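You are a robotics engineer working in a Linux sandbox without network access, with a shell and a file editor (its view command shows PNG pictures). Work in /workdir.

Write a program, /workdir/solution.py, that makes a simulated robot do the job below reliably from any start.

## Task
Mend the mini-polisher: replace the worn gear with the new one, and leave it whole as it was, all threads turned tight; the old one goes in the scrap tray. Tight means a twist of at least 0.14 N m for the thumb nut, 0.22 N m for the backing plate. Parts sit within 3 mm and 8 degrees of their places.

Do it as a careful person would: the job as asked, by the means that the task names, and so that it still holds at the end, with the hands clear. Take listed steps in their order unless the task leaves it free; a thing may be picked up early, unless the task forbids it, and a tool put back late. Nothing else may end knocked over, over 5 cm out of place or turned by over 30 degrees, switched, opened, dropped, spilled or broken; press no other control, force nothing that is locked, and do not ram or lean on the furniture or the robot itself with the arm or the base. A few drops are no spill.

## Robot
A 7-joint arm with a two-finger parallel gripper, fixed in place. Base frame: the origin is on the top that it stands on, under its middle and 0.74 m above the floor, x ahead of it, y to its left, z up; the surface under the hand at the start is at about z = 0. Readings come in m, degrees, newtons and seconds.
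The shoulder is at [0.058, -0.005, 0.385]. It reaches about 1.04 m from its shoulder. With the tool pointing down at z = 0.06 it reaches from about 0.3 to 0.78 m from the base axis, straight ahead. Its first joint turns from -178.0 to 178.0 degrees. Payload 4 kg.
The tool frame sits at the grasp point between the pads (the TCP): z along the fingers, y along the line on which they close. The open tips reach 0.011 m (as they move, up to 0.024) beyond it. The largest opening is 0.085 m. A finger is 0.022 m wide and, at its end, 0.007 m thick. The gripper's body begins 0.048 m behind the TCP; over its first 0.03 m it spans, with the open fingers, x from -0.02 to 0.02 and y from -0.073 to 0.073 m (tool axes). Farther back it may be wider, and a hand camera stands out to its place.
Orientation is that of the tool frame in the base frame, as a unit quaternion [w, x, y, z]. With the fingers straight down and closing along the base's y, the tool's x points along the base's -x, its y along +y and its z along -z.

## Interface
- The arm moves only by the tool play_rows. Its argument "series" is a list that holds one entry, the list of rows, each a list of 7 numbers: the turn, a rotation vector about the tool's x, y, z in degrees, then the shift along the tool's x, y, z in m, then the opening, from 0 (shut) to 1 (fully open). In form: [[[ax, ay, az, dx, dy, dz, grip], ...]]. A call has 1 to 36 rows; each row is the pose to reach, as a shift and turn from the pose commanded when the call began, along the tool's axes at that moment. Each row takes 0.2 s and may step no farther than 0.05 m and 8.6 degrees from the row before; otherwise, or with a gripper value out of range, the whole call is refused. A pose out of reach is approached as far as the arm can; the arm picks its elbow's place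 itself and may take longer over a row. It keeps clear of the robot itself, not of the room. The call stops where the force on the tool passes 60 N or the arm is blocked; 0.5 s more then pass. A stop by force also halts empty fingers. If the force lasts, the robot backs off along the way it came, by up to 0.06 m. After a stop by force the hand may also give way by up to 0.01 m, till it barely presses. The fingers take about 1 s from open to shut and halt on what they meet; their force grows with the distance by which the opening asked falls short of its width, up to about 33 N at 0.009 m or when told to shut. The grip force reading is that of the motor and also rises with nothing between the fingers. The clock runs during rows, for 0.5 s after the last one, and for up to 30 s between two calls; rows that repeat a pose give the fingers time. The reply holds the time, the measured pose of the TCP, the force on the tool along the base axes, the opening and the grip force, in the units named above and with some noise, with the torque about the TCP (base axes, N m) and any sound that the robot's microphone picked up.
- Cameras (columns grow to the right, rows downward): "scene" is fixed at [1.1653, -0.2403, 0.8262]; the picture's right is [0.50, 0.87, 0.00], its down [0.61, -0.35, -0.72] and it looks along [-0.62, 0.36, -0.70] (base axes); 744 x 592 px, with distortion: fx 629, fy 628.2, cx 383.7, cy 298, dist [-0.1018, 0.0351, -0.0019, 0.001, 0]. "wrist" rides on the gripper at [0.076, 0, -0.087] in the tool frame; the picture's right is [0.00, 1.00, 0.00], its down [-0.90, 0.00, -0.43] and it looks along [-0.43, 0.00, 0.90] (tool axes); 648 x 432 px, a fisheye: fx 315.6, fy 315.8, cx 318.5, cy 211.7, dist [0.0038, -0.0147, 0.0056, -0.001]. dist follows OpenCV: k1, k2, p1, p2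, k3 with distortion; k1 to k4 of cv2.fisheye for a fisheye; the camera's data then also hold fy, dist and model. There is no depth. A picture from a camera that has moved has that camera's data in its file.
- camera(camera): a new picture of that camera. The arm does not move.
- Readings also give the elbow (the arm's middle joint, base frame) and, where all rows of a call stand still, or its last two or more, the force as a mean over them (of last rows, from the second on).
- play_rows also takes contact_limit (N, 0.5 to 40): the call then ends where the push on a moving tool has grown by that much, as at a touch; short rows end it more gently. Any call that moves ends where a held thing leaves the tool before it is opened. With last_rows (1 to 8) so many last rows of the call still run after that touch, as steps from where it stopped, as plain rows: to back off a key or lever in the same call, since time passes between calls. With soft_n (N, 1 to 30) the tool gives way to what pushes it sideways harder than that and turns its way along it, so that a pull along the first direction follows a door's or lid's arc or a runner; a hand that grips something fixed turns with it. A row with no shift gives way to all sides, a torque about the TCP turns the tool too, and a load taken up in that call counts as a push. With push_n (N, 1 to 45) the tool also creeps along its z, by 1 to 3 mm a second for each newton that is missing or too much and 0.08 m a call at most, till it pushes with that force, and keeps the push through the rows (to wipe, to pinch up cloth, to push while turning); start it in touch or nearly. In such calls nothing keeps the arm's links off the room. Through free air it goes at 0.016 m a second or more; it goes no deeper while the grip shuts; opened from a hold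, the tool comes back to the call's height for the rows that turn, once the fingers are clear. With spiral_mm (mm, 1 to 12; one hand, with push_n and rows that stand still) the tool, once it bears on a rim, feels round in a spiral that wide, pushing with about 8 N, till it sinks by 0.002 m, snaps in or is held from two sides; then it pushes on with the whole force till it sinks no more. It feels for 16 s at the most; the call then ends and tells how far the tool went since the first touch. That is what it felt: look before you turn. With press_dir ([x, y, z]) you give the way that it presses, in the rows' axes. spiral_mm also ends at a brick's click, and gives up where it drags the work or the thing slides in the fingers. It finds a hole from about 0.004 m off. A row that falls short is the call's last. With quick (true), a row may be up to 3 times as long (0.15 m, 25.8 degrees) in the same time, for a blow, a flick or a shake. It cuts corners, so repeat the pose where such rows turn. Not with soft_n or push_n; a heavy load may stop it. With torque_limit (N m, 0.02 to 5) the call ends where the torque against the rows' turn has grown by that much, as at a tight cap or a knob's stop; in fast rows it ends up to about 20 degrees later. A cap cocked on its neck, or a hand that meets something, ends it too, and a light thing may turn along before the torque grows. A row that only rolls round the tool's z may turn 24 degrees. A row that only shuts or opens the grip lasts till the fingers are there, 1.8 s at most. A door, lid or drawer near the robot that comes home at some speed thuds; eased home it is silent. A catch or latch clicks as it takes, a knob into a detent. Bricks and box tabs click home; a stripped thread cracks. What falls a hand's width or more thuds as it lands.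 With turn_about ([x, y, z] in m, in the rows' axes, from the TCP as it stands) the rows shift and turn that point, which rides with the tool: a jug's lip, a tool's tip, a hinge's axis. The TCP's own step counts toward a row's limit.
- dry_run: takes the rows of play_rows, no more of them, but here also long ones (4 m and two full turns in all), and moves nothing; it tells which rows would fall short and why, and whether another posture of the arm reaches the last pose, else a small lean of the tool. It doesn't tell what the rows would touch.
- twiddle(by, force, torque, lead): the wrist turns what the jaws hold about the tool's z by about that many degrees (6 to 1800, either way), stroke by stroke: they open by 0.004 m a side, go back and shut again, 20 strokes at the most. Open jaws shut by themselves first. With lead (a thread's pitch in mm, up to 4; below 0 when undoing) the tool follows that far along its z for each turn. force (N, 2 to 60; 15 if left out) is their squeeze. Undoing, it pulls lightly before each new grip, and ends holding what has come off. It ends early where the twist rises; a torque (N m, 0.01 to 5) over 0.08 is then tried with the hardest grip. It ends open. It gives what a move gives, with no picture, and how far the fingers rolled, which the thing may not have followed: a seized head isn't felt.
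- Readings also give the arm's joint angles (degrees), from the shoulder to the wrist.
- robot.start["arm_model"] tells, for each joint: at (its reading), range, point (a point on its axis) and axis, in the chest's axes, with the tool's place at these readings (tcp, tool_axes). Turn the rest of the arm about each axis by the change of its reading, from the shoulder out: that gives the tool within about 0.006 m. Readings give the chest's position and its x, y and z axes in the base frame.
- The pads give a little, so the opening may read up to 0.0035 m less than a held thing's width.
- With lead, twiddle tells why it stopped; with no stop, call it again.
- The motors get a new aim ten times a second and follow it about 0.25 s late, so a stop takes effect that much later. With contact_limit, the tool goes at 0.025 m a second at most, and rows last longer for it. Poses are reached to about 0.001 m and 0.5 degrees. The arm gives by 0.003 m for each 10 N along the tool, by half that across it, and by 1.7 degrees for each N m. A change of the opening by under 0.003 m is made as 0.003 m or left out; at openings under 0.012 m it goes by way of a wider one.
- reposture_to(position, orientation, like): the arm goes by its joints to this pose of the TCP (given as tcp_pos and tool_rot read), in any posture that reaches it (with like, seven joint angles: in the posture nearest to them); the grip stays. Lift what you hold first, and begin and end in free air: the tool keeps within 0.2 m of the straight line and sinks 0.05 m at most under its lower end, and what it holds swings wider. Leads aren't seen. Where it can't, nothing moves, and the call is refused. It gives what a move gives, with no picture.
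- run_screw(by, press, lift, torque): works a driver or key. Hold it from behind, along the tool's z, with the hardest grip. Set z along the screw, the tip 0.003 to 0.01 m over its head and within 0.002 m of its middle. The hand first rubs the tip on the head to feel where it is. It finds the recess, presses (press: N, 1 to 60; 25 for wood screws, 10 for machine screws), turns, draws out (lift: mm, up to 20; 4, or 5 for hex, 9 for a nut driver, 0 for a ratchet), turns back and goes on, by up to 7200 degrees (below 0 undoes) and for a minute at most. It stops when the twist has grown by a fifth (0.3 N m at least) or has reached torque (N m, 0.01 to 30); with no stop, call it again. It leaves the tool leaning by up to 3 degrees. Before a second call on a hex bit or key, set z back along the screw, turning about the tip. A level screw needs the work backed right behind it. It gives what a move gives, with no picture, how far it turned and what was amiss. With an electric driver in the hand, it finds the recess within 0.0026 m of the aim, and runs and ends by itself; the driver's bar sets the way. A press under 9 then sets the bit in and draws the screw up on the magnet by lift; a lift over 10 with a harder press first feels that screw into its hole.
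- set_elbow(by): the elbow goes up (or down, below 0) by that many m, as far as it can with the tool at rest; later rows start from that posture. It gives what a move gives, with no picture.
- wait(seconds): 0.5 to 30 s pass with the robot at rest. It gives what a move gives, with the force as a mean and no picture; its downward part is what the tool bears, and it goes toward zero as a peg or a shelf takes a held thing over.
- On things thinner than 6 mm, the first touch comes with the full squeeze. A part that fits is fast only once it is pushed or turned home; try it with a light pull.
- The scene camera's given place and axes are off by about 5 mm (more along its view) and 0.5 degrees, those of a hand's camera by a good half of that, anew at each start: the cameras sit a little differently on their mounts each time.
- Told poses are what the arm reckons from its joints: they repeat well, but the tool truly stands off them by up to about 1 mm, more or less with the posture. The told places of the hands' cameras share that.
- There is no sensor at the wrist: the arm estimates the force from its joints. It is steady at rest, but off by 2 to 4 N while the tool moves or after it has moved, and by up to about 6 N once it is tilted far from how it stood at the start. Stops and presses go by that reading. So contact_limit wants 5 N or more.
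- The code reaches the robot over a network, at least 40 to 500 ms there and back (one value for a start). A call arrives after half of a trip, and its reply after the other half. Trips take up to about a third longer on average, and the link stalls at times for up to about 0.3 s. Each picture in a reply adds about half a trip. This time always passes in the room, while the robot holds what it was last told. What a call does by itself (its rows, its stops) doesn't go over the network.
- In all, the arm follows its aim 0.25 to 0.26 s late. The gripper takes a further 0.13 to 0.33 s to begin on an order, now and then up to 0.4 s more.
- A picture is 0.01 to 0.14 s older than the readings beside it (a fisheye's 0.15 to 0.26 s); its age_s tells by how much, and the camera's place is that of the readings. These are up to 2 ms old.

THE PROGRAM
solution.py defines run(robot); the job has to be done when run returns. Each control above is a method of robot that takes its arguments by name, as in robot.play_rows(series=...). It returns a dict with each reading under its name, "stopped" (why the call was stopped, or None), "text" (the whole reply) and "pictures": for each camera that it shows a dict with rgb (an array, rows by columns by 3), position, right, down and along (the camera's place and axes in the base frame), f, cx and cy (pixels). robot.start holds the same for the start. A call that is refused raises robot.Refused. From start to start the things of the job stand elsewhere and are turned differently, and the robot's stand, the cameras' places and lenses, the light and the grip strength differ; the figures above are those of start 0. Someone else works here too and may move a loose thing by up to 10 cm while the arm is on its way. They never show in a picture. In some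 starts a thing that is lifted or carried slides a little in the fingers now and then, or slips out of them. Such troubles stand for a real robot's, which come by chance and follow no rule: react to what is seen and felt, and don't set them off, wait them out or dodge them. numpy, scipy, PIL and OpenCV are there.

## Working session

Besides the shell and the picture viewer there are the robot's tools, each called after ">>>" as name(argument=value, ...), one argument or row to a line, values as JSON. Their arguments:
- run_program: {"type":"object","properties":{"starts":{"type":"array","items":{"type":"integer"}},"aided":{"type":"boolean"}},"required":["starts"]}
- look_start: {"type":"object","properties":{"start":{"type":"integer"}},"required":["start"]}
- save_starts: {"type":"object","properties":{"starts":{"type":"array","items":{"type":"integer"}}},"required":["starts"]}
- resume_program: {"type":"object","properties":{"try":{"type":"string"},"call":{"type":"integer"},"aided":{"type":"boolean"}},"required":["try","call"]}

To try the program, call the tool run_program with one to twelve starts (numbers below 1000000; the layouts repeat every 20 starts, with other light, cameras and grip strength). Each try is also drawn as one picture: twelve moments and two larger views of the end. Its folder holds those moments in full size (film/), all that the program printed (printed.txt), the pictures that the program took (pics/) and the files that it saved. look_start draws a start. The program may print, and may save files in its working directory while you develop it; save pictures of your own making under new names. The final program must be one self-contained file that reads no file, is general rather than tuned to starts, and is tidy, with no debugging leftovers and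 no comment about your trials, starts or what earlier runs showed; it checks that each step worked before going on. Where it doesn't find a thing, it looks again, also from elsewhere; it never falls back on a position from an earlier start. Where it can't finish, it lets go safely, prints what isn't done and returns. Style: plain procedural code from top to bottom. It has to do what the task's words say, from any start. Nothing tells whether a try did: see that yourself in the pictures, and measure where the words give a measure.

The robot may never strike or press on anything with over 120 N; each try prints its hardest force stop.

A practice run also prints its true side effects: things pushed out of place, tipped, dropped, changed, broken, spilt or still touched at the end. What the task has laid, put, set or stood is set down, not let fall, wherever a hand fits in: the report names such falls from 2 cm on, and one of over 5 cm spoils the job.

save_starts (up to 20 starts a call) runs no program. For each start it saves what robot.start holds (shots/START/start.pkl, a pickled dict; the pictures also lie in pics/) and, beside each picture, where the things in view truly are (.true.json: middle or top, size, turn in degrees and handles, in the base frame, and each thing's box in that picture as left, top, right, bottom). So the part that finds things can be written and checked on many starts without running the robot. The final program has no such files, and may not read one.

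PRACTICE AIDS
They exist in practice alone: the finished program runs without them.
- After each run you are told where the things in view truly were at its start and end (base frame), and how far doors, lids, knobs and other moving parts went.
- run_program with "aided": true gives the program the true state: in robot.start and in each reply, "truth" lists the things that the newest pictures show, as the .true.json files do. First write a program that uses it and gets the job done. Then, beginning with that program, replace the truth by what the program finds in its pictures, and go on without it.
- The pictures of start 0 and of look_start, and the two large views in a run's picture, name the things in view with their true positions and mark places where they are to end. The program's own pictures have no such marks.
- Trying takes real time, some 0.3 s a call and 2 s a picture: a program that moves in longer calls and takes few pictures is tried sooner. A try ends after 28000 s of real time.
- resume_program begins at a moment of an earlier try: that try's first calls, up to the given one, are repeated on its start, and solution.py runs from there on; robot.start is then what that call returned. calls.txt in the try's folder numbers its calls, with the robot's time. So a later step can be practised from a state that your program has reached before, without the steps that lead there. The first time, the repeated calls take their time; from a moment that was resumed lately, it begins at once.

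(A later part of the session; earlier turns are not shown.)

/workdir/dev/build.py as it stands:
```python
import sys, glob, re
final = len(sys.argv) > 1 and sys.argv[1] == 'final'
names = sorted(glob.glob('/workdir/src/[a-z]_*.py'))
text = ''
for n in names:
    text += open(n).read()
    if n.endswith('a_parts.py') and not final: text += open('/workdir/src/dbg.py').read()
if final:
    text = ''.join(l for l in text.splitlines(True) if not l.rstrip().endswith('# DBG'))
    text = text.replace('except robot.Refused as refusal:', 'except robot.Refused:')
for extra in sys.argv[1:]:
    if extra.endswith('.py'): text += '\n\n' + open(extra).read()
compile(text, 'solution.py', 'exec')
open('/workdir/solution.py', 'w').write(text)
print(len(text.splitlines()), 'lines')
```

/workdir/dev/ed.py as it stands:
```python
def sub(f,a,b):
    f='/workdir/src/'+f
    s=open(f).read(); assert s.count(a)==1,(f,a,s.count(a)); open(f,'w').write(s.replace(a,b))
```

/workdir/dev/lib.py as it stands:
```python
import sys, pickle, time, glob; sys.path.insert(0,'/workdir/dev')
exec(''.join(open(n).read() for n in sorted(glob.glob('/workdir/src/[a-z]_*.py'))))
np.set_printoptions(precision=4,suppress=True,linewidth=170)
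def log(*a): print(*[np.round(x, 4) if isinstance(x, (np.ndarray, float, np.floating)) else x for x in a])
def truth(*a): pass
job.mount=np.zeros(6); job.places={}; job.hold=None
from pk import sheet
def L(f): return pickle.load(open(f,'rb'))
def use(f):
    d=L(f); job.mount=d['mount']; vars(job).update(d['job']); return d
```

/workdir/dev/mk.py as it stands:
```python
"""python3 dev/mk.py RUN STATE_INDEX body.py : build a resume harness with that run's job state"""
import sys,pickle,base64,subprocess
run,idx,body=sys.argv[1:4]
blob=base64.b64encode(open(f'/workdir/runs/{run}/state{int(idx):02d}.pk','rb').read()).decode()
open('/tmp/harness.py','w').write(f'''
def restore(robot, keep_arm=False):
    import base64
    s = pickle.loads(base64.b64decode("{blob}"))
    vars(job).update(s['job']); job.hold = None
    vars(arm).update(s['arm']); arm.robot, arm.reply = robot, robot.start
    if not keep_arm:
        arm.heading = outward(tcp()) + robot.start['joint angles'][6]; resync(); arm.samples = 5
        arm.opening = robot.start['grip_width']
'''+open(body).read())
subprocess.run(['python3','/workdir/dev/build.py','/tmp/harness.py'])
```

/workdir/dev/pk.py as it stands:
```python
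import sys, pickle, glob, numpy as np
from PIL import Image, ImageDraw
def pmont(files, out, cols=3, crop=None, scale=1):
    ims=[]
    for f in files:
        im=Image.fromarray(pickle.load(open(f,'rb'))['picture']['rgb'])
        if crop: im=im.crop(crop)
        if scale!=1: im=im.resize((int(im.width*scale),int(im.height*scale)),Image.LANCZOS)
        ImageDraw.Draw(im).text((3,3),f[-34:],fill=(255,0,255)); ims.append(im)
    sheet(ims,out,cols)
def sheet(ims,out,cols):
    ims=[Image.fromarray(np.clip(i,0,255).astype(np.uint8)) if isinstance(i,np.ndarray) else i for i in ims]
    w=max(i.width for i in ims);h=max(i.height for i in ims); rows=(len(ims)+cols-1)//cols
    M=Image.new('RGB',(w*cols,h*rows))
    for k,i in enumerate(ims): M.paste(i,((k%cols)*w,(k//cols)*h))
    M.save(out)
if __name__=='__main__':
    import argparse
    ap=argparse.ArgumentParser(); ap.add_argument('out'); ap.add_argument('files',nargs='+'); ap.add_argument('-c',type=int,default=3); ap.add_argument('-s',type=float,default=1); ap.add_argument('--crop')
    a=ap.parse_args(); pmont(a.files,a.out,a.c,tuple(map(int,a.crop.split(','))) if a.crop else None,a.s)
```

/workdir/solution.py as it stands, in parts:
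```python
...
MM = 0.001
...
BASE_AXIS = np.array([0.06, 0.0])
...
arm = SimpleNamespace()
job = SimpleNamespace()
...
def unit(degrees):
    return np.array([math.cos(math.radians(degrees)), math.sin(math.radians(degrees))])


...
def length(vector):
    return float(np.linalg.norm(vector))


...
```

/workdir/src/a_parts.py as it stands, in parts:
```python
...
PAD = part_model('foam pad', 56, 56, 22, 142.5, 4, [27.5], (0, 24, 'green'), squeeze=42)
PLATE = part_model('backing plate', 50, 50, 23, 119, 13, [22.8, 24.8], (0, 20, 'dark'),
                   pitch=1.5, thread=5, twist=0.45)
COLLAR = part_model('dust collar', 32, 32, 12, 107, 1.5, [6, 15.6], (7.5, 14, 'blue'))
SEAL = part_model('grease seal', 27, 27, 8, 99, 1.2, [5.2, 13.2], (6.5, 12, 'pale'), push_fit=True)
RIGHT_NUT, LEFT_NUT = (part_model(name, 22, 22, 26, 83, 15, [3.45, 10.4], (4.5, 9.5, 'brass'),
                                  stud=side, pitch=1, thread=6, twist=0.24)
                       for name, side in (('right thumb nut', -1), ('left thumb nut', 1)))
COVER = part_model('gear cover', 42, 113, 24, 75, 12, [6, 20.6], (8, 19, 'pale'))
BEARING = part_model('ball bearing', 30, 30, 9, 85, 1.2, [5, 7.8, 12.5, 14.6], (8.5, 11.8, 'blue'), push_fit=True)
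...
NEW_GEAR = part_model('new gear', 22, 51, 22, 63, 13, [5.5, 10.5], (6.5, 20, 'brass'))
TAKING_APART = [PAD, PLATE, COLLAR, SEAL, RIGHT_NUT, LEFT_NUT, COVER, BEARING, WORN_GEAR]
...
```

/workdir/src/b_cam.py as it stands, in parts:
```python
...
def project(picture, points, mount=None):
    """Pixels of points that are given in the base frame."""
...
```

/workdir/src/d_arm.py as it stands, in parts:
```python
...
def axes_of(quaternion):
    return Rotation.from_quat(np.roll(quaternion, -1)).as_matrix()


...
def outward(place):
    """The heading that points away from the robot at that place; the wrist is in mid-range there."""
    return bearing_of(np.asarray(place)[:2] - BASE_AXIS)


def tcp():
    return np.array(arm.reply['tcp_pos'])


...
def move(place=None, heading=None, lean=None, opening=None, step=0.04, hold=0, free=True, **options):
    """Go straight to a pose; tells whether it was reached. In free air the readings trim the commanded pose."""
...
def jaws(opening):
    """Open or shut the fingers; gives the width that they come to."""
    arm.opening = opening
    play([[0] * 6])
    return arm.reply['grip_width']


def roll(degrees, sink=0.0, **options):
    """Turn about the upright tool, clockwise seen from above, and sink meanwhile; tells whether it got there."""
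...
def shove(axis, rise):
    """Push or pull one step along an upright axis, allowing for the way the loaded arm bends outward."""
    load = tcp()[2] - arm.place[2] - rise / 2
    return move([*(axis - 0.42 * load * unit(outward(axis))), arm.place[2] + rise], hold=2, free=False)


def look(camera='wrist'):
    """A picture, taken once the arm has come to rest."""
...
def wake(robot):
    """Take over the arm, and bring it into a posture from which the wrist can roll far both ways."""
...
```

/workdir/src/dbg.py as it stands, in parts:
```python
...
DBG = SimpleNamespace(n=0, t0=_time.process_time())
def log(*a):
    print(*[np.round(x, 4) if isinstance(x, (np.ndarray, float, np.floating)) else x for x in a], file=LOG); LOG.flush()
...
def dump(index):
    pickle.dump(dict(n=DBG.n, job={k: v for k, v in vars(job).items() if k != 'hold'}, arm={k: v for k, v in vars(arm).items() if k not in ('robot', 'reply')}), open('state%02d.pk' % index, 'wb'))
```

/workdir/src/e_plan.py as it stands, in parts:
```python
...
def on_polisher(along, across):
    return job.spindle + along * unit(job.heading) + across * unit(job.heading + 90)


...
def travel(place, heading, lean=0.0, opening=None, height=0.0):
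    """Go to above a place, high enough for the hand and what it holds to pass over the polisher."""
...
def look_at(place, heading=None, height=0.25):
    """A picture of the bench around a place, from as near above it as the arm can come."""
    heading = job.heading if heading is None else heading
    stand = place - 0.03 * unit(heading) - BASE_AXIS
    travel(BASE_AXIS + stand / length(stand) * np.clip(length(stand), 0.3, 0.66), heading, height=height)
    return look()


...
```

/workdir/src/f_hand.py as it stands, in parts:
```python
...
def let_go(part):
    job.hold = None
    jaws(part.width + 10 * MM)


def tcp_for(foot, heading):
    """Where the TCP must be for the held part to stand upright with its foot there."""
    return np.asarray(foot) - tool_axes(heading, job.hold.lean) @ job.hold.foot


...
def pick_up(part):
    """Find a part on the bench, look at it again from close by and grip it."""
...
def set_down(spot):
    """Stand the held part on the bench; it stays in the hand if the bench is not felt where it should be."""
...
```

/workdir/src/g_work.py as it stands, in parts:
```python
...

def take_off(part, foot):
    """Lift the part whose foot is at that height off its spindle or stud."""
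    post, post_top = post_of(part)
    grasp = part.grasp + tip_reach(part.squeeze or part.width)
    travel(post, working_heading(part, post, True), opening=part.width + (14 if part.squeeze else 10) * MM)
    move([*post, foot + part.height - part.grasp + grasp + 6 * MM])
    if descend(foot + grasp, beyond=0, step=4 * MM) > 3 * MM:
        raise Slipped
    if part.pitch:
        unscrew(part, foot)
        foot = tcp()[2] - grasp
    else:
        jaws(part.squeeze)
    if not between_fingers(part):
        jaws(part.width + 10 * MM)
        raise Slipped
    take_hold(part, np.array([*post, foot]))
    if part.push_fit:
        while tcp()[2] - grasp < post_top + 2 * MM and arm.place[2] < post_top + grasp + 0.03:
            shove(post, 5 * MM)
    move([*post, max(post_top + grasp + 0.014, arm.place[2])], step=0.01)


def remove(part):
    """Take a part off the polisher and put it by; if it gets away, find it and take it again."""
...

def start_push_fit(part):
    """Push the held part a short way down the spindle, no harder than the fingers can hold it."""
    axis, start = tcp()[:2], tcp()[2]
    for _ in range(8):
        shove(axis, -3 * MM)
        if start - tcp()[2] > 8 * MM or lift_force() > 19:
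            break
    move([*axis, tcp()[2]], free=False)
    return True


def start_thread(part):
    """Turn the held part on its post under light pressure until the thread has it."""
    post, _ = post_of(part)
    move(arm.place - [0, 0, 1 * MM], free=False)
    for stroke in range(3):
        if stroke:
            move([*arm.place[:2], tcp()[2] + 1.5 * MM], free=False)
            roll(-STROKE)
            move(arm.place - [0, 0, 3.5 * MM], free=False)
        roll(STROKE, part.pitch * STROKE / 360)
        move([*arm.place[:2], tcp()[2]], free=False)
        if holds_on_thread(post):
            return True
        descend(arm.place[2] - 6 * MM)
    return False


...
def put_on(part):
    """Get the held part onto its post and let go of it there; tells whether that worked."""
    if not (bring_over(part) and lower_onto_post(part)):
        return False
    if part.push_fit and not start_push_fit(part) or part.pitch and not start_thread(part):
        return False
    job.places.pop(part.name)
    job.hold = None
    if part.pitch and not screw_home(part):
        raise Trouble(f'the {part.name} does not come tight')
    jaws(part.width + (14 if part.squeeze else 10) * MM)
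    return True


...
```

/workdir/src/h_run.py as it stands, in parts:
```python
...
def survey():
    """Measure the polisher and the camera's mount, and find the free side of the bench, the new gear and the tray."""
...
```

View /tmp/a.png

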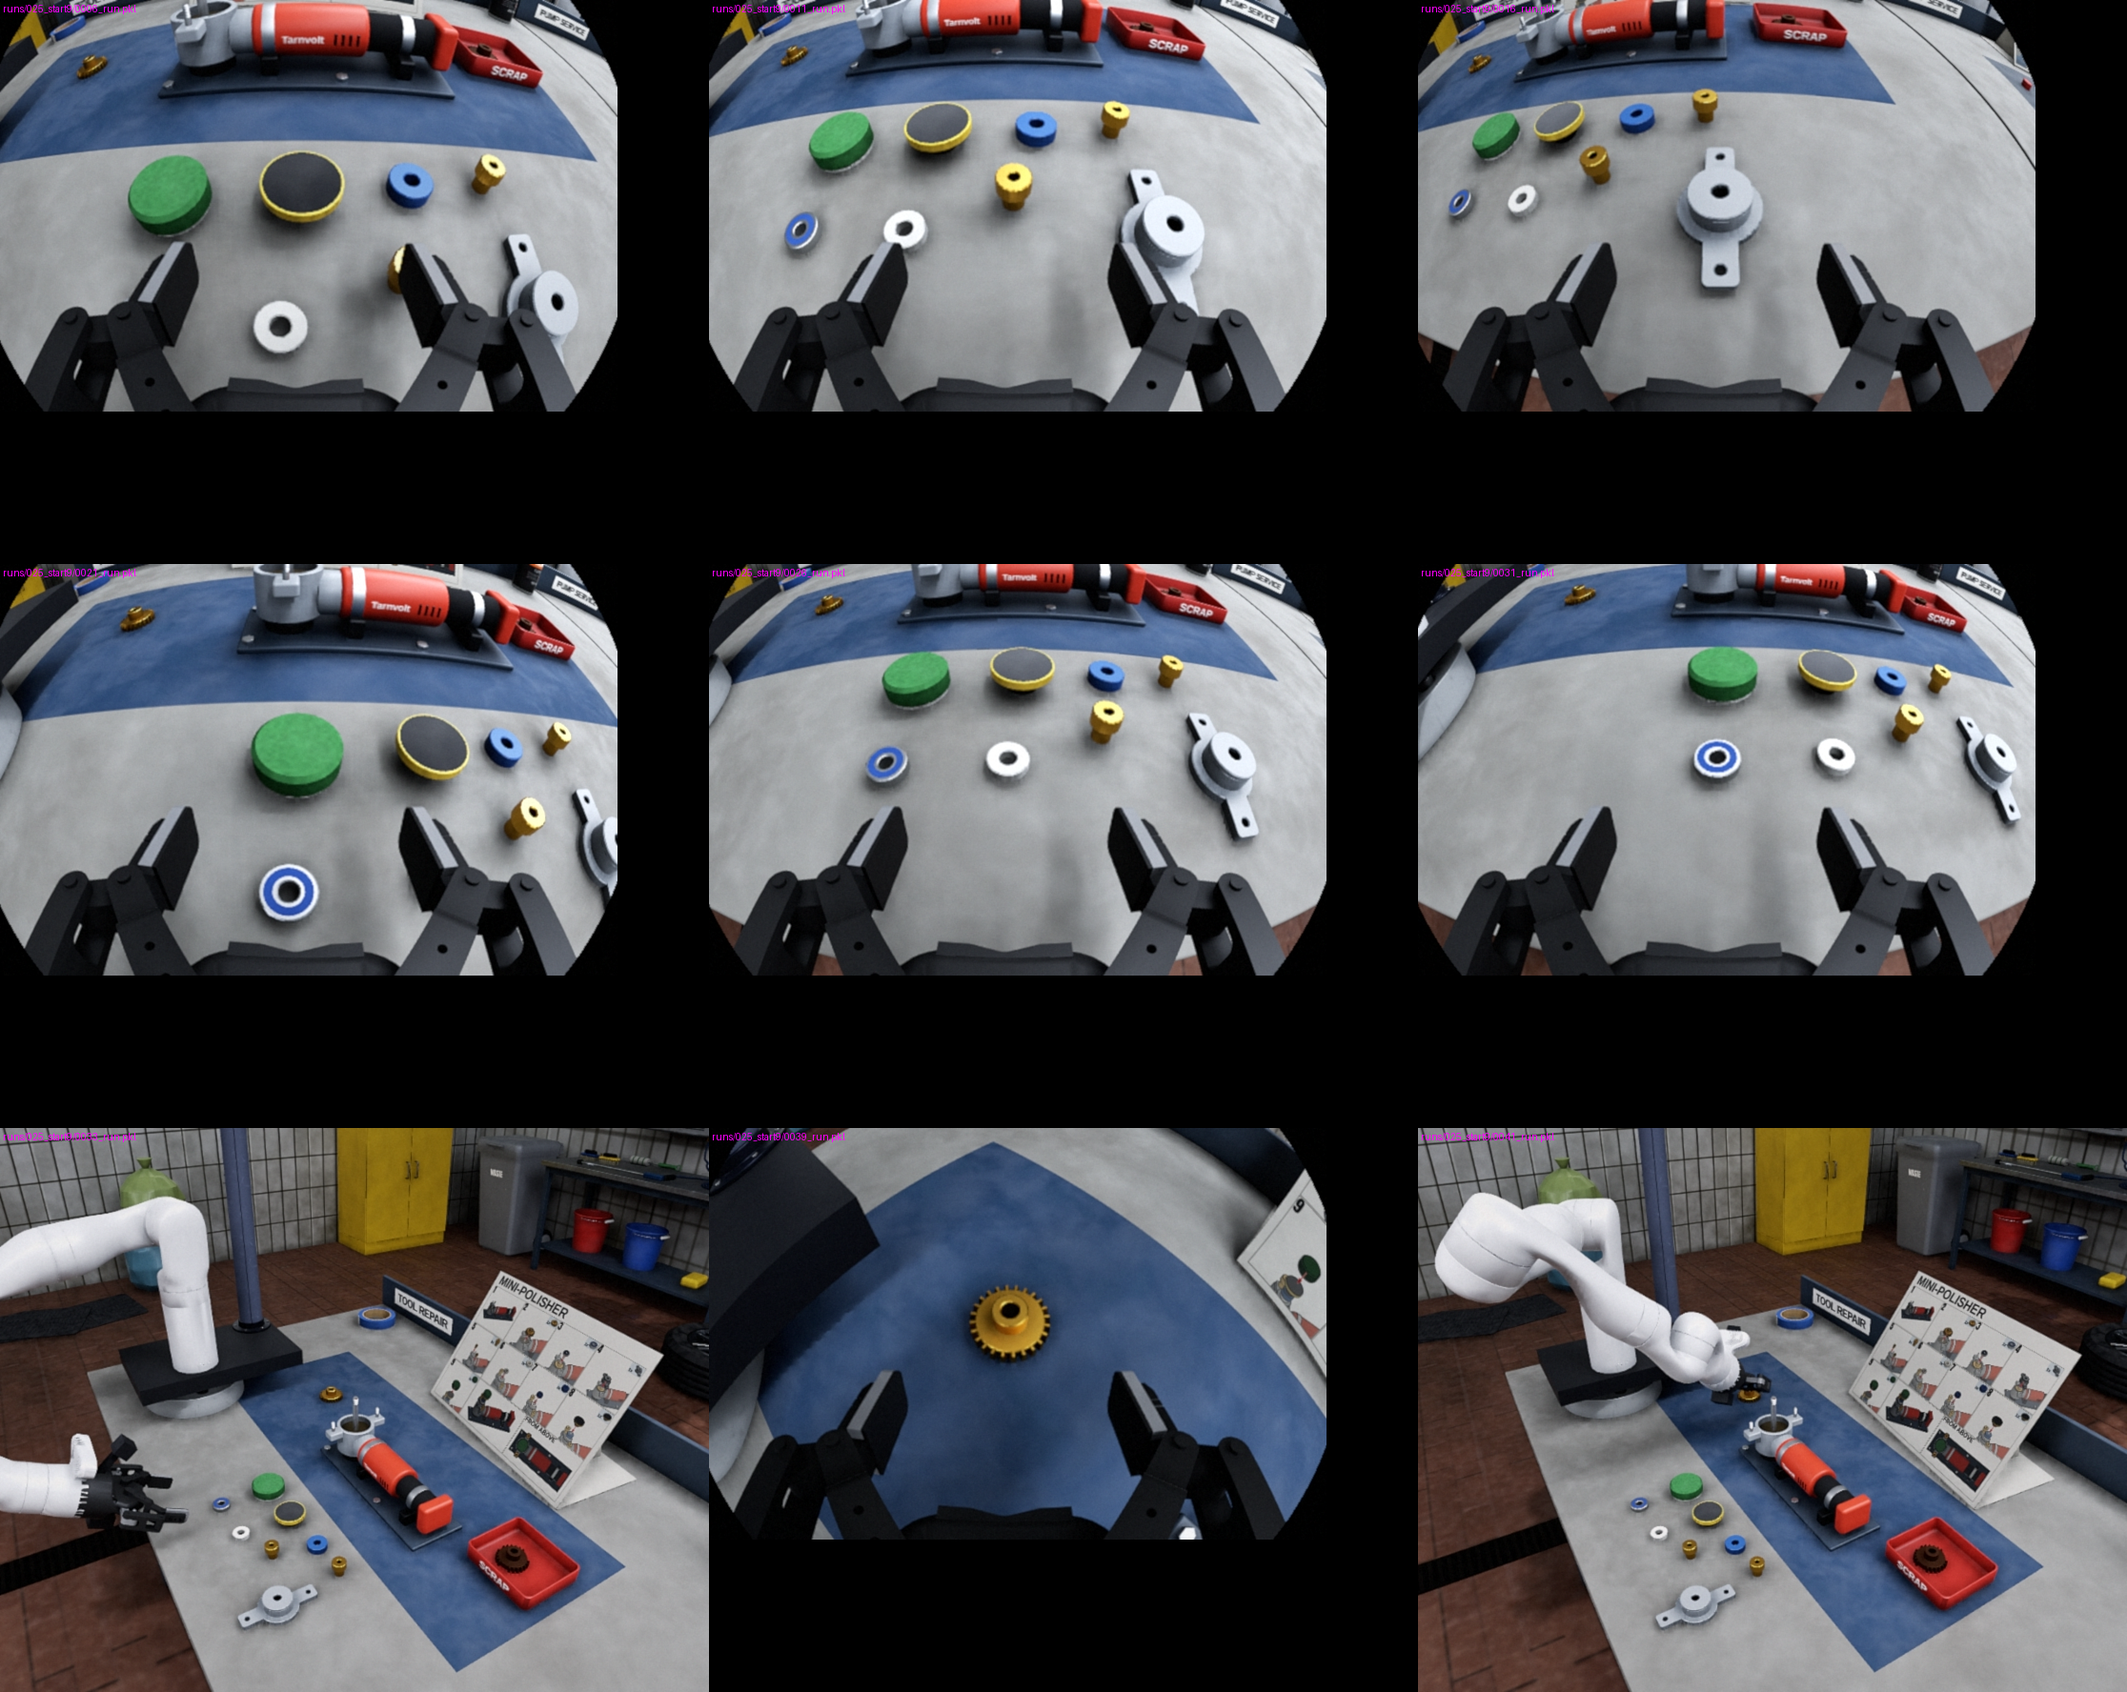

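```bash
cd /workdir && cat > /tmp/b.py <<'E'
def run(robot):
    restore(robot)
    cam=np.array(look('scene')['position']); log('cam',cam)
    for part in (PAD,PLATE,COLLAR,SEAL,LEFT_NUT,COVER,BEARING,NEW_GEAR):
        DBG.part=part.name
        try:
            pick_up(part)
            H=outward(cam)
            travel(BASE_AXIS+0.55*unit(H),H,0,height=0.4)
            move([*(BASE_AXIS+0.82*unit(H)),0.56],H,125); look('scene')
            move([*(BASE_AXIS+0.80*unit(H)),0.56],H,60); look('scene')
            move([*(BASE_AXIS+0.55*unit(H)),0.4],H,0)
            spot=job.places[part.name]
            set_down(spot)
        except Slipped:
            log('SLIPPED'); jaws(0.07)
E
python3 dev/mk.py 022_start9 10 /tmp/b.py
```

```text
1185 lines
```

>>> resume_program(
  try="022_start9",
  call=278,
  aided=true,
)

```text
start 9: the program ran to its end; ended at 837 s after 195 calls; force stops 0; side effects: none; picture: runs/026_start9/film.png
truly, at the start (base frame, m): new gear middle [0.176, 0.254, 0.011], turned 81.0 degrees; gear cover middle [0.39, 0.19, 0.087], turned 0.0 degrees; grease seal middle [0.39, 0.19, 0.103], turned 0.0 degrees; dust collar middle [0.39, 0.19, 0.113], turned 0.0 degrees; foam pad middle [0.39, 0.19, 0.154], turned 0.0 degrees; thumb nut middle [0.39, 0.144, 0.096], turned 0.0 degrees; thumb nut middle [0.39, 0.236, 0.096], turned 0.0 degrees; backing plate middle [0.39, 0.19, 0.13], turned 0.0 degrees; scrap tray top [0.755, 0.26, 0.004], turned 0.0 degrees; leaflet middle [0.496, 0.522, 0.133], turned -7.0 degrees
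truly, at the end (base frame, m): new gear middle [0.176, 0.255, 0.011], turned 35.0 degrees; ball bearing middle [0.396, -0.075, 0.005], turned 9.0 degrees; gear cover middle [0.637, -0.078, 0.012], turned 77.0 degrees; grease seal middle [0.476, -0.071, 0.004], turned -28.0 degrees; dust collar middle [0.561, 0.021, 0.006], turned -33.0 degrees; foam pad middle [0.399, 0.011, 0.011], turned -24.0 degrees; thumb nut middle [0.542, -0.046, 0.013], turned -144.0 degrees; thumb nut middle [0.561, -0.033, 0.01], turned -70.0 degrees; backing plate middle [0.487, 0.01, 0.012], turned -44.0 degrees; worn gear middle [0.739, 0.257, 0.015], turned 21.0 degrees; scrap tray top [0.755, 0.26, 0.004], turned 0.0 degrees; leaflet middle [0.496, 0.522, 0.133], turned -7.0 degrees; tape roll middle [-0.12, 0.56, 0.012], turned -17.0 degrees
```

```bash
cd /workdir; grep -E "^cam|SLIP|reach" runs/026_start9/log.txt | cut -c1-200|head -5; cat > dev/t8.py <<'E'
exec(open('dev/lib.py').read())
ims=[]
for f in sorted(glob.glob('runs/026_start9/*_run.pkl'))[1:]:
    d=L(f); p=d['picture']; r=d['reply']; ax=axes_of(r['tool_rot']); c=np.array(r['tcp_pos'])+0.025*ax[:,2]
    u,v=project(p,c); s=0.045/np.linalg.norm(c-p['position'])*p['f']
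    M=np.array([[s/150,0,u-s],[0,s/150,v-s]]); ims.append(cv2.warpAffine(p['rgb'],M,(300,300),flags=cv2.WARP_INVERSE_MAP|cv2.INTER_CUBIC))
sheet(ims,'/tmp/a.png',6)
E
python3 dev/t8.py
```

```text
cam [ 1.1157 -0.2384  0.6436]
SLIPPED
```

View /tmp/a.png

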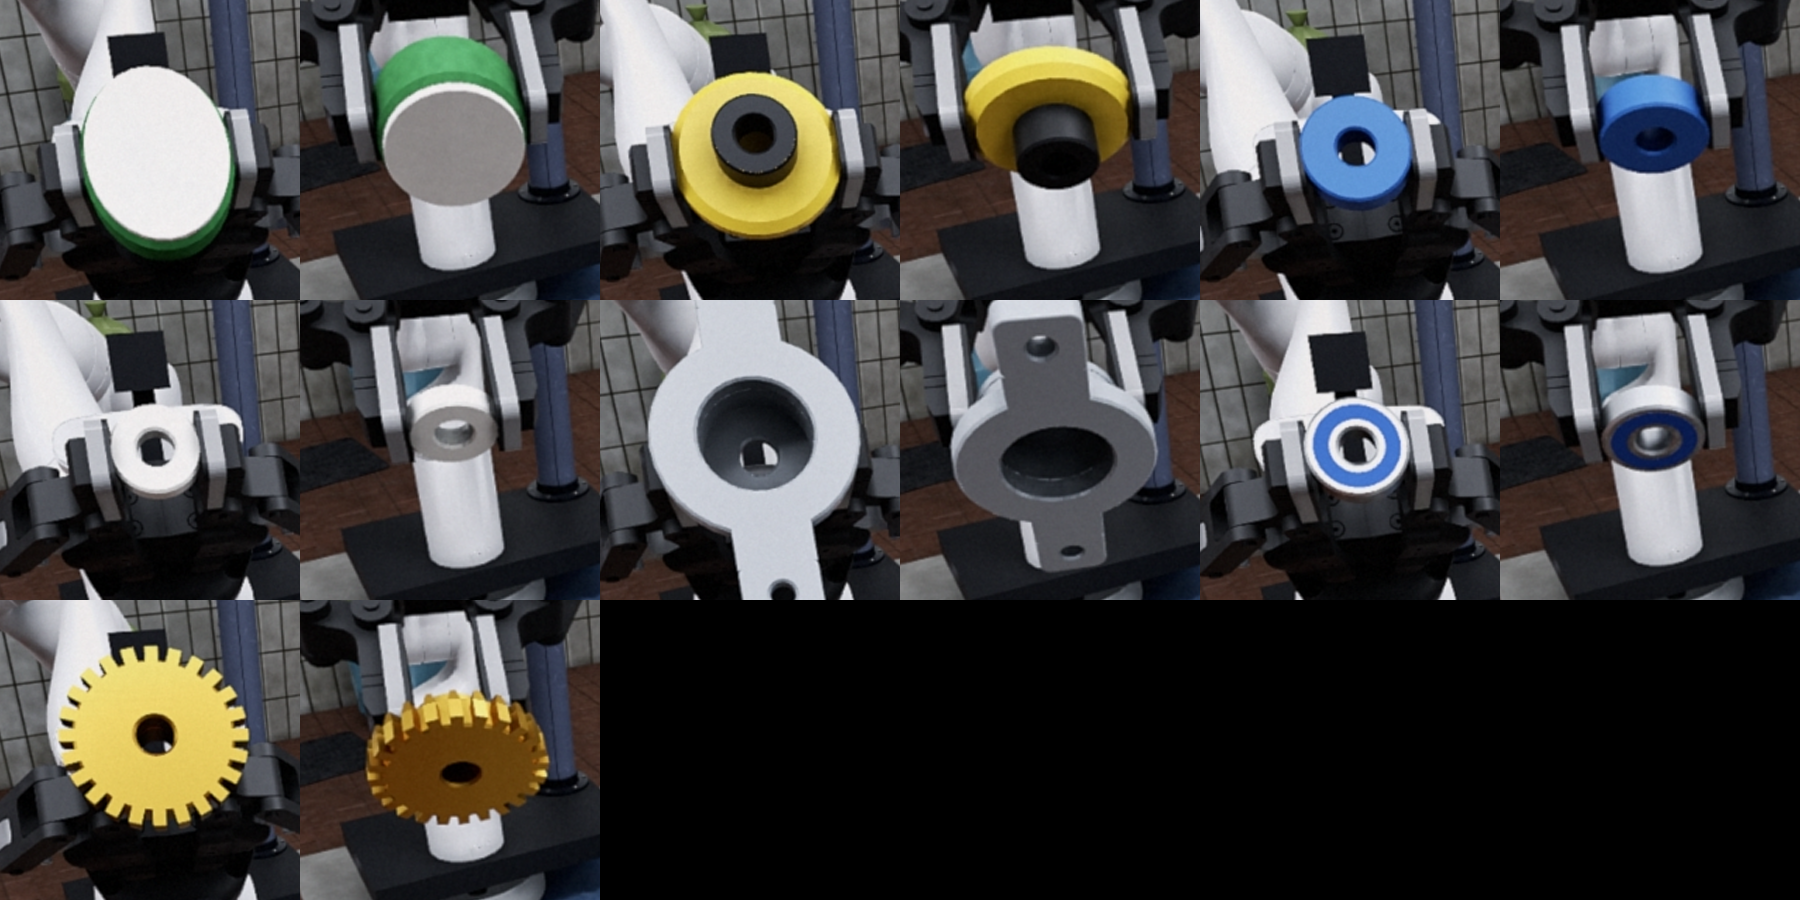

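```bash
cd /workdir && python3 - <<'E'
exec(open('dev/ed.py').read())
sub('g_work.py','''def take_off(part, foot):''','''def wring(post, height):
    """Work a gripped push-fit part along the spindle, twisting it to and fro, until the TCP is at that height."""
    sense, idle = np.sign(height - tcp()[2]), 0
    shove(post, sense * 5 * MM)
    while sense * (height - tcp()[2]) > 0.8 * MM and idle < 3:
        before, lag = tcp()[2], abs(arm.place[2] - tcp()[2])
        roll(90 if arm.heading > outward(post) else -90, -sense * np.clip(11 * MM - lag, 0, 5 * MM))
        idle = idle + 1 if sense * (tcp()[2] - before) < 0.4 * MM else 0
    move([*post, tcp()[2]], free=False)
    return idle < 3


def take_off(part, foot):''')
sub('g_work.py','''    if part.push_fit:
        while tcp()[2] - grasp < post_top + 2 * MM and arm.place[2] < post_top + grasp + 0.03:
            shove(post, 5 * MM)
''','''    if part.push_fit and not wring(post, post_top + grasp + 2 * MM):
        let_go(part)
        raise Slipped
''')
s=open('src/g_work.py').read()
a=s.index('def start_push_fit'); b=s.index('def start_thread')
open('src/g_work.py','w').write(s[:a]+s[b:])
sub('g_work.py','''    if part.push_fit and not start_push_fit(part) or part.pitch and not start_thread(part):
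        return False
''','''    if part.pitch and not start_thread(part):
        return False
    if part.push_fit:
        wring(tcp()[:2], tcp_for([*job.spindle, part.seat + 1 * MM], arm.heading)[2])
''')
E
cat > /tmp/drop.py <<'E'
import random
def fling():
    part=job.hold.part
    for _ in range(100):
        p=on_polisher(random.uniform(-0.1,0.3), job.side*random.uniform(0.09,0.27))
        if 0.42<length(p-BASE_AXIS)<0.64: break
    H=outward(p)+random.uniform(-20,40)*(-job.side)
    travel(p,H,0,height=0.22)
    move(lean=random.choice([30,70,90,105,115,115]))
    move([*p,0.19])
    job.hold=None; jaws(0.085); job.places[part.name]=p
    move([*p,0.24],lean=0)
park=fling; scrap=fling
def run(robot):
    random.seed(int(robot.start['tcp_pos'][0]*1e4))
    job.mount, job.hold, job.places, job.stack_top = np.zeros(6), None, {}, PAD.seat + PAD.height
    wake(robot); survey()
    for part in TAKING_APART+[NEW_GEAR]:
        log('=====',part.name); DBG.part=part.name
        try:
            if part is NEW_GEAR: pick_up(part); fling()
            else: remove(part)
        except (Trouble,Slipped) as e: log('TROUBLE',e)
    DBG.part='wide'; T={}
    dump(0)
    for al,ac in ((-0.05,0.2),(0.12,0.2),(0.28,0.2),(0.1,0.0)):
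        look_at(on_polisher(al,ac*job.side),height=0.27)
        for t in DBG.truth:
            if 'centre' in t and t['size'][0]<0.13 and t['name'] not in('tape roll','scrap tray'): T[t['name'],round(t['centre'][0],2),round(t['centre'][1],2)]=t
    for k,t in T.items():
        log('ITEM',t['name'],t['centre'],t['yaw'],t.get('tilt'))
        if t['centre'][2]<-0.02: continue
        DBG.part=(t['name'],t['centre'],t.get('tilt'))
        c=np.array(t['centre'][:2]); H=outward(c)
        for al,ac in ((-0.1,0),(0.02,0.12),(0.02,-0.12)):
            q=c+al*unit(H)+ac*unit(H+90)-BASE_AXIS; q=BASE_AXIS+q/length(q)*np.clip(length(q),0.3,0.7)
            travel(q,H,0,0.085); look()
E
python3 dev/build.py /tmp/drop.py
```

```text
1200 lines
```

>>> run_program(
  starts=[13,15,1,5,14,23,28,30],
  aided=true,
)

```text
start 13: the program ran to its end; ended at 692 s after 301 calls; force stops 0; side effects: mini collar on the floor; mini worn was dropped, not set down; picture: runs/027_start13/film.png
truly, at the start (base frame, m): new gear middle [0.271, 0.323, 0.011], turned -87.0 degrees; gear cover middle [0.39, 0.29, 0.087], turned 0.0 degrees; grease seal middle [0.39, 0.29, 0.103], turned 0.0 degrees; dust collar middle [0.39, 0.29, 0.113], turned 0.0 degrees; foam pad middle [0.39, 0.29, 0.154], turned 0.0 degrees; thumb nut middle [0.39, 0.244, 0.096], turned 0.0 degrees; thumb nut middle [0.39, 0.336, 0.096], turned 0.0 degrees; backing plate middle [0.39, 0.29, 0.13], turned 0.0 degrees; scrap tray top [0.755, 0.36, 0.004], turned 0.0 degrees; leaflet middle [0.274, 0.548, 0.133], turned -10.0 degrees
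truly, at the end (base frame, m):

start 15: the program ran to its end; ended at 617 s after 302 calls; force stops 0; side effects: mini worn was dropped, not set down; picture: runs/027_start15/film.png
truly, at the start (base frame, m): new gear middle [0.228, 0.338, 0.011], turned -126.0 degrees; gear cover middle [0.49, 0.29, 0.087], turned 0.0 degrees; grease seal middle [0.49, 0.29, 0.103], turned 0.0 degrees; dust collar middle [0.49, 0.29, 0.113], turned 0.0 degrees; foam pad middle [0.49, 0.29, 0.154], turned 0.0 degrees; thumb nut middle [0.49, 0.244, 0.096], turned 0.0 degrees; thumb nut middle [0.49, 0.336, 0.096], turned 0.0 degrees; backing plate middle [0.49, 0.29, 0.13], turned 0.0 degrees; scrap tray top [0.855, 0.36, 0.004], turned 0.0 degrees
truly, at the end (base frame, m):

start 1: the program ran to its end; ended at 600 s after 290 calls; force stops 0; side effects: mini collar on the floor; mini worn was dropped, not set down; picture: runs/027_start1/film.png
truly, at the start (base frame, m): new gear middle [0.584, 0.441, 0.011], turned -116.0 degrees; gear cover middle [0.39, 0.24, 0.087], turned 0.0 degrees; grease seal middle [0.39, 0.24, 0.103], turned 0.0 degrees; dust collar middle [0.39, 0.24, 0.113], turned 0.0 degrees; foam pad middle [0.39, 0.24, 0.154], turned 0.0 degrees; thumb nut middle [0.39, 0.194, 0.096], turned 0.0 degrees; thumb nut middle [0.39, 0.286, 0.096], turned 0.0 degrees; backing plate middle [0.39, 0.24, 0.13], turned 0.0 degrees; scrap tray top [0.755, 0.31, 0.004], turned 0.0 degrees
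truly, at the end (base frame, m):

start 5: the program ran to its end; ended at 551 s after 269 calls; force stops 0; side effects: mini worn was dropped, not set down; picture: runs/027_start5/film.png
truly, at the start (base frame, m): new gear middle [0.076, -0.263, 0.011], turned -5.0 degrees; gear cover middle [0.19, -0.49, 0.087], turned -90.0 degrees; grease seal middle [0.19, -0.49, 0.103], turned -90.0 degrees; dust collar middle [0.19, -0.49, 0.113], turned -90.0 degrees; foam pad middle [0.19, -0.49, 0.154], turned -90.0 degrees; thumb nut middle [0.144, -0.49, 0.096], turned -90.0 degrees; thumb nut middle [0.236, -0.49, 0.096], turned -90.0 degrees; backing plate middle [0.19, -0.49, 0.13], turned -90.0 degrees; scrap tray top [0.26, -0.855, 0.004], turned -90.0 degrees; leaflet middle [0.454, -0.415, 0.133], turned -96.0 degrees
truly, at the end (base frame, m):

start 14: the program ran to its end; ended at 1017 s after 527 calls; force stops 0; side effects: mini cover on the floor; mini worn was dropped, not set down; picture: runs/027_start14/film.png
truly, at the start (base frame, m): new gear middle [0.309, 0.096, 0.011], turned -69.0 degrees; gear cover middle [0.445, -0.035, 0.087], turned -45.0 degrees; grease seal middle [0.445, -0.035, 0.103], turned -45.0 degrees; dust collar middle [0.445, -0.035, 0.113], turned -45.0 degrees; foam pad middle [0.445, -0.035, 0.154], turned -45.0 degrees; thumb nut middle [0.413, -0.068, 0.096], turned -45.0 degrees; thumb nut middle [0.478, -0.003, 0.096], turned -45.0 degrees; backing plate middle [0.445, -0.035, 0.13], turned -45.0 degrees; scrap tray top [0.753, -0.244, 0.004], turned -45.0 degrees; leaflet middle [0.581, 0.15, 0.133], turned -29.0 degrees
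truly, at the end (base frame, m):

start 23: the program crashed; ended at 313 s after 157 calls; force stops 0; side effects: none; picture: runs/027_start23/film.png
truly, at the start (base frame, m): new gear middle [0.309, -0.028, 0.011], turned -80.0 degrees; gear cover middle [0.49, 0.19, 0.087], turned 0.0 degrees; grease seal middle [0.49, 0.19, 0.103], turned 0.0 degrees; dust collar middle [0.49, 0.19, 0.113], turned 0.0 degrees; foam pad middle [0.49, 0.19, 0.154], turned 0.0 degrees; thumb nut middle [0.49, 0.144, 0.096], turned 0.0 degrees; thumb nut middle [0.49, 0.236, 0.096], turned 0.0 degrees; backing plate middle [0.49, 0.19, 0.13], turned 0.0 degrees; scrap tray top [0.855, 0.26, 0.004], turned 0.0 degrees
truly, at the end (base frame, m): gear cover middle [0.49, 0.19, 0.087], turned 0.0 degrees; grease seal middle [0.61, -0.013, 0.004], turned -112.0 degrees; dust collar middle [0.641, 0.098, 0.006], turned -108.0 degrees; foam pad middle [0.629, -0.071, 0.011], turned -32.0 degrees; thumb nut middle [0.444, 0.103, 0.011], turned -46.0 degrees; thumb nut middle [0.49, 0.236, 0.096], turned 0.0 degrees; backing plate middle [0.748, -0.049, 0.015], turned 1.0 degrees; scrap tray top [0.855, 0.26, 0.004], turned 0.0 degrees; scrap tray middle [0.855, 0.26, 0.015], turned 0.0 degrees
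Traceback (most recent call last):
  File "solution.py", line 1185, in run
    else: remove(part)
          ~~~~~~^^^^^^
  File "solution.py", line 913, in remove
    scrap() if part is WORN_GEAR else park()
                                      ~~~~^^
  File "solution.py", line 1175, in fling
    move([*p,0.24],lean=0)
    ~~~~^^^^^^^^^^^^^^^^^^
  File "solution.py", line 436, in move
    if not play(rows + rows[-1:] * hold, **options):
           ~~~~^^^^^^^^^^^^^^^^^^^^^^^^^^^^^^^^^^^^
  File "solution.py", line 414, in play
    arm.reply = arm.robot.play_rows(series=[[[*map(float, row), grip] for row in rows]], **options)
                ~~~~~~~~~~~~~~~~~~~^^^^^^^^^^^^^^^^^^^^^^^^^^^^^^^^^^^^^^^^^^^^^^^^^^^^^^^^^^^^^^^^
Refused: row 1 steps farther than a row can; nothing moved

start 28: the program ran to its end; ended at 714 s after 383 calls; force stops 0; side effects: mini worn was dropped, not set down; picture: runs/027_start28/film.png
truly, at the start (base frame, m): new gear middle [0.314, 0.447, 0.011], turned 143.0 degrees; gear cover middle [0.34, 0.29, 0.087], turned 0.0 degrees; grease seal middle [0.34, 0.29, 0.103], turned 0.0 degrees; dust collar middle [0.34, 0.29, 0.113], turned 0.0 degrees; foam pad middle [0.34, 0.29, 0.154], turned 0.0 degrees; thumb nut middle [0.34, 0.244, 0.096], turned 0.0 degrees; thumb nut middle [0.34, 0.336, 0.096], turned 0.0 degrees; backing plate middle [0.34, 0.29, 0.13], turned 0.0 degrees; scrap tray top [0.705, 0.36, 0.004], turned 0.0 degrees; leaflet middle [0.353, 0.615, 0.133], turned 1.0 degrees
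truly, at the end (base frame, m): new gear middle [0.609, 0.078, 0.011], turned -78.0 degrees; ball bearing middle [0.559, 0.148, 0.005], turned 53.0 degrees; gear cover middle [0.542, 0.19, 0.012], turned 108.0 degrees; grease seal middle [0.326, 0.148, 0.004], turned 22.0 degrees; dust collar middle [0.62, 0.173, 0.006], turned -121.0 degrees; foam pad middle [0.548, 0.038, 0.011], turned 17.0 degrees; thumb nut middle [0.406, 0.103, 0.01], turned 167.0 degrees; thumb nut middle [0.362, 0.165, 0.011], turned 126.0 degrees; backing plate middle [0.701, 0.011, 0.015], turned 167.0 degrees; worn gear middle [0.634, 0.027, 0.011], turned 19.0 degrees; scrap tray top [0.705, 0.36, 0.004], turned 0.0 degrees

start 30: the program crashed; ended at 211 s after 113 calls; force stops 0; side effects: mini seal is still touched; mini nut0 is still touched; picture: runs/027_start30/film.png
truly, at the start (base frame, m): new gear middle [0.222, 0.203, 0.011], turned -88.0 degrees; gear cover middle [0.44, 0.19, 0.087], turned 0.0 degrees; grease seal middle [0.44, 0.19, 0.103], turned 0.0 degrees; dust collar middle [0.44, 0.19, 0.113], turned 0.0 degrees; foam pad middle [0.44, 0.19, 0.154], turned 0.0 degrees; thumb nut middle [0.44, 0.144, 0.096], turned 0.0 degrees; thumb nut middle [0.44, 0.236, 0.096], turned 0.0 degrees; backing plate middle [0.44, 0.19, 0.13], turned 0.0 degrees; scrap tray top [0.805, 0.26, 0.004], turned 0.0 degrees; leaflet middle [0.371, 0.473, 0.133], turned 17.0 degrees
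truly, at the end (base frame, m): 
Traceback (most recent call last):
  File "solution.py", line 1185, in run
    else: remove(part)
          ~~~~~~^^^^^^
  File "solution.py", line 913, in remove
    scrap() if part is WORN_GEAR else park()
                                      ~~~~^^
  File "solution.py", line 1173, in fling
    move([*p,0.19])
    ~~~~^^^^^^^^^^^
  File "solution.py", line 436, in move
    if not play(rows + rows[-1:] * hold, **options):
           ~~~~^^^^^^^^^^^^^^^^^^^^^^^^^^^^^^^^^^^^
  File "solution.py", line 414, in play
    arm.reply = arm.robot.play_rows(series=[[[*map(float, row), grip] for row in rows]], **options)
                ~~~~~~~~~~~~~~~~~~~^^^^^^^^^^^^^^^^^^^^^^^^^^^^^^^^^^^^^^^^^^^^^^^^^^^^^^^^^^^^^^^^
Refused: row 1 steps farther than a row can; nothing moved
```

```bash
cd /workdir; ls runs | tail -9; for d in runs/027_start*; do echo $d; grep -E "^(ITEM|TROUBLE|SLIPPED)" $d/log.txt | cut -c1-70 | awk '{printf "%s | ", $0} END {print ""}' | sed 's/ITEM //g'; done; sed -n '/===== ball/,/fling/p' runs/027_start13/log.txt | cut -c1-130 | head -22
```

```text
026_start9
027_start1
027_start13
027_start14
027_start15
027_start23
027_start28
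027_start30
027_start5
runs/027_start1

runs/027_start13
SLIPPED grease seal | 
runs/027_start14
SLIPPED foam pad | SLIPPED right thumb nut | TROUBLE the right thumb nut cannot be picked up | SLIPPED left thumb nut | TROUBLE the left thumb nut cannot be picked up | 
runs/027_start15
SLIPPED grease seal | 
runs/027_start23

runs/027_start28
new gear [0.609, 0.078, 0.011] -78.0 0 | ball bearing [0.559, 0.148, 0.005] 53.0 0 | gear cover [0.542, 0.19, 0.012] 108.0 0 | grease seal [0.326, 0.148, 0.004] 22.0 0 | dust collar [0.62, 0.173, 0.006] -121.0 180 | foam pad [0.548, 0.038, 0.011] 17.0 0 | thumb nut [0.406, 0.103, 0.01] 167.0 77 | thumb nut [0.362, 0.165, 0.011] 126.0 90 | backing plate [0.701, 0.011, 0.015] 167.0 48 | worn gear [0.634, 0.027, 0.011] 19.0 0 | 
runs/027_start30
SLIPPED foam pad | 
runs/027_start5

===== ball bearing
#231 move<travel<take_off t 563.8 p [0.3904, 0.2908, 0.1686] a -0.3 F [-0.4, -0.2, 0.3] Tz 0.23 w 0.0404 gf 0.0 J [0, -84, 78] 
#232 move<take_off<remove t 565.1 p [0.3903, 0.2903, 0.123] a 0.2 F [0.4, -0.2, 1.2] Tz 0.19 w 0.0404 gf 0.0 J [0, -80, 76] 
#233 move<descend<take_off t 566.8 p [0.3903, 0.2899, 0.1103] a 0.2 F [-0.2, 0.0, 1.0] Tz 0.32 w 0.0404 gf 0.1 J [1, -79, 76] 
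#234 jaws<take_off<remove t 568.3 p [0.3905, 0.2899, 0.1107] a 0.2 F [-0.1, 0.12, 1.19] Tz 0.34 w 0.03 gf 38.3 J [1, -79, 76] 
#235 move<shove<wring t 569.8 p [0.3905, 0.2899, 0.1107] a 0.2 F [-1.16, -0.09, -8.98] Tz 0.34 w 0.03 gf 37.9 J [1, -79, 76] 
#236 roll<wring<take_off t 572.4 p [0.3905, 0.2906, 0.1164] a 90.2 F [-5.5, -1.2, -13.5] Tz -0.06 w 0.03 gf 37.6 J [0, -91, 164] 
#237 roll<wring<take_off t 574.6 p [0.3902, 0.2904, 0.1197] a 0.0 F [-1.0, -0.1, -18.2] Tz 0.05 w 0.03 gf 37.6 J [15, -40, 97] 
#238 roll<wring<take_off t 576.8 p [0.3904, 0.2904, 0.1266] a 90.3 F [-6.0, 0.7, -12.3] Tz -0.28 w 0.03 gf 37.8 J [0, -92, 164] 
#239 roll<wring<take_off t 578.9 p [0.3902, 0.2901, 0.1299] a 0.0 F [-2.7, -0.7, -15.1] Tz 0.16 w 0.03 gf 37.7 J [15, -41, 98] 
#240 roll<wring<take_off t 581.1 p [0.3904, 0.2904, 0.1366] a 90.0 F [-7.4, -0.4, -11.3] Tz -0.06 w 0.03 gf 37.6 J [0, -93, 164] 
#241 roll<wring<take_off t 583.3 p [0.3903, 0.2901, 0.1399] a 0.2 F [-3.0, -1.7, -16.0] Tz 0.11 w 0.03 gf 37.4 J [15, -41, 100] 
#242 roll<wring<take_off t 585.5 p [0.3906, 0.29, 0.1468] a 90.2 F [-5.8, 0.2, -9.6] Tz -0.04 w 0.03 gf 37.8 J [0, -94, 164] 
#243 roll<wring<take_off t 587.6 p [0.3898, 0.2903, 0.1496] a 0.1 F [-0.4, -1.3, -15.5] Tz 0.12 w 0.03 gf 37.5 J [15, -41, 101] 
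#244 roll<wring<take_off t 590.5 p [0.3903, 0.2914, 0.16] a 90.1 F [-0.9, -1.8, 2.4] Tz -0.01 w 0.03 gf 38.4 J [0, -95, 165] 
#245 move<wring<take_off t 591.6 p [0.3899, 0.2908, 0.16] a 90.1 F [-0.9, -1.8, 1.8] Tz 0.08 w 0.03 gf 37.6 J [0, -95, 164] 
#246 move<take_off<remove t 592.7 p [0.3896, 0.2905, 0.1697] a 90.1 F [-1.4, -2.3, 1.0] Tz 0.09 w 0.03 gf 37.8 J [0, -95, 165] 
#247 move<travel<fling t 594.0 p [0.3893, 0.2909, 0.2205] a 90.1 F [-1.3, -0.7, -0.5] Tz 0.04 w 0.03 gf 37.9 J [0, -100, 166] 
```

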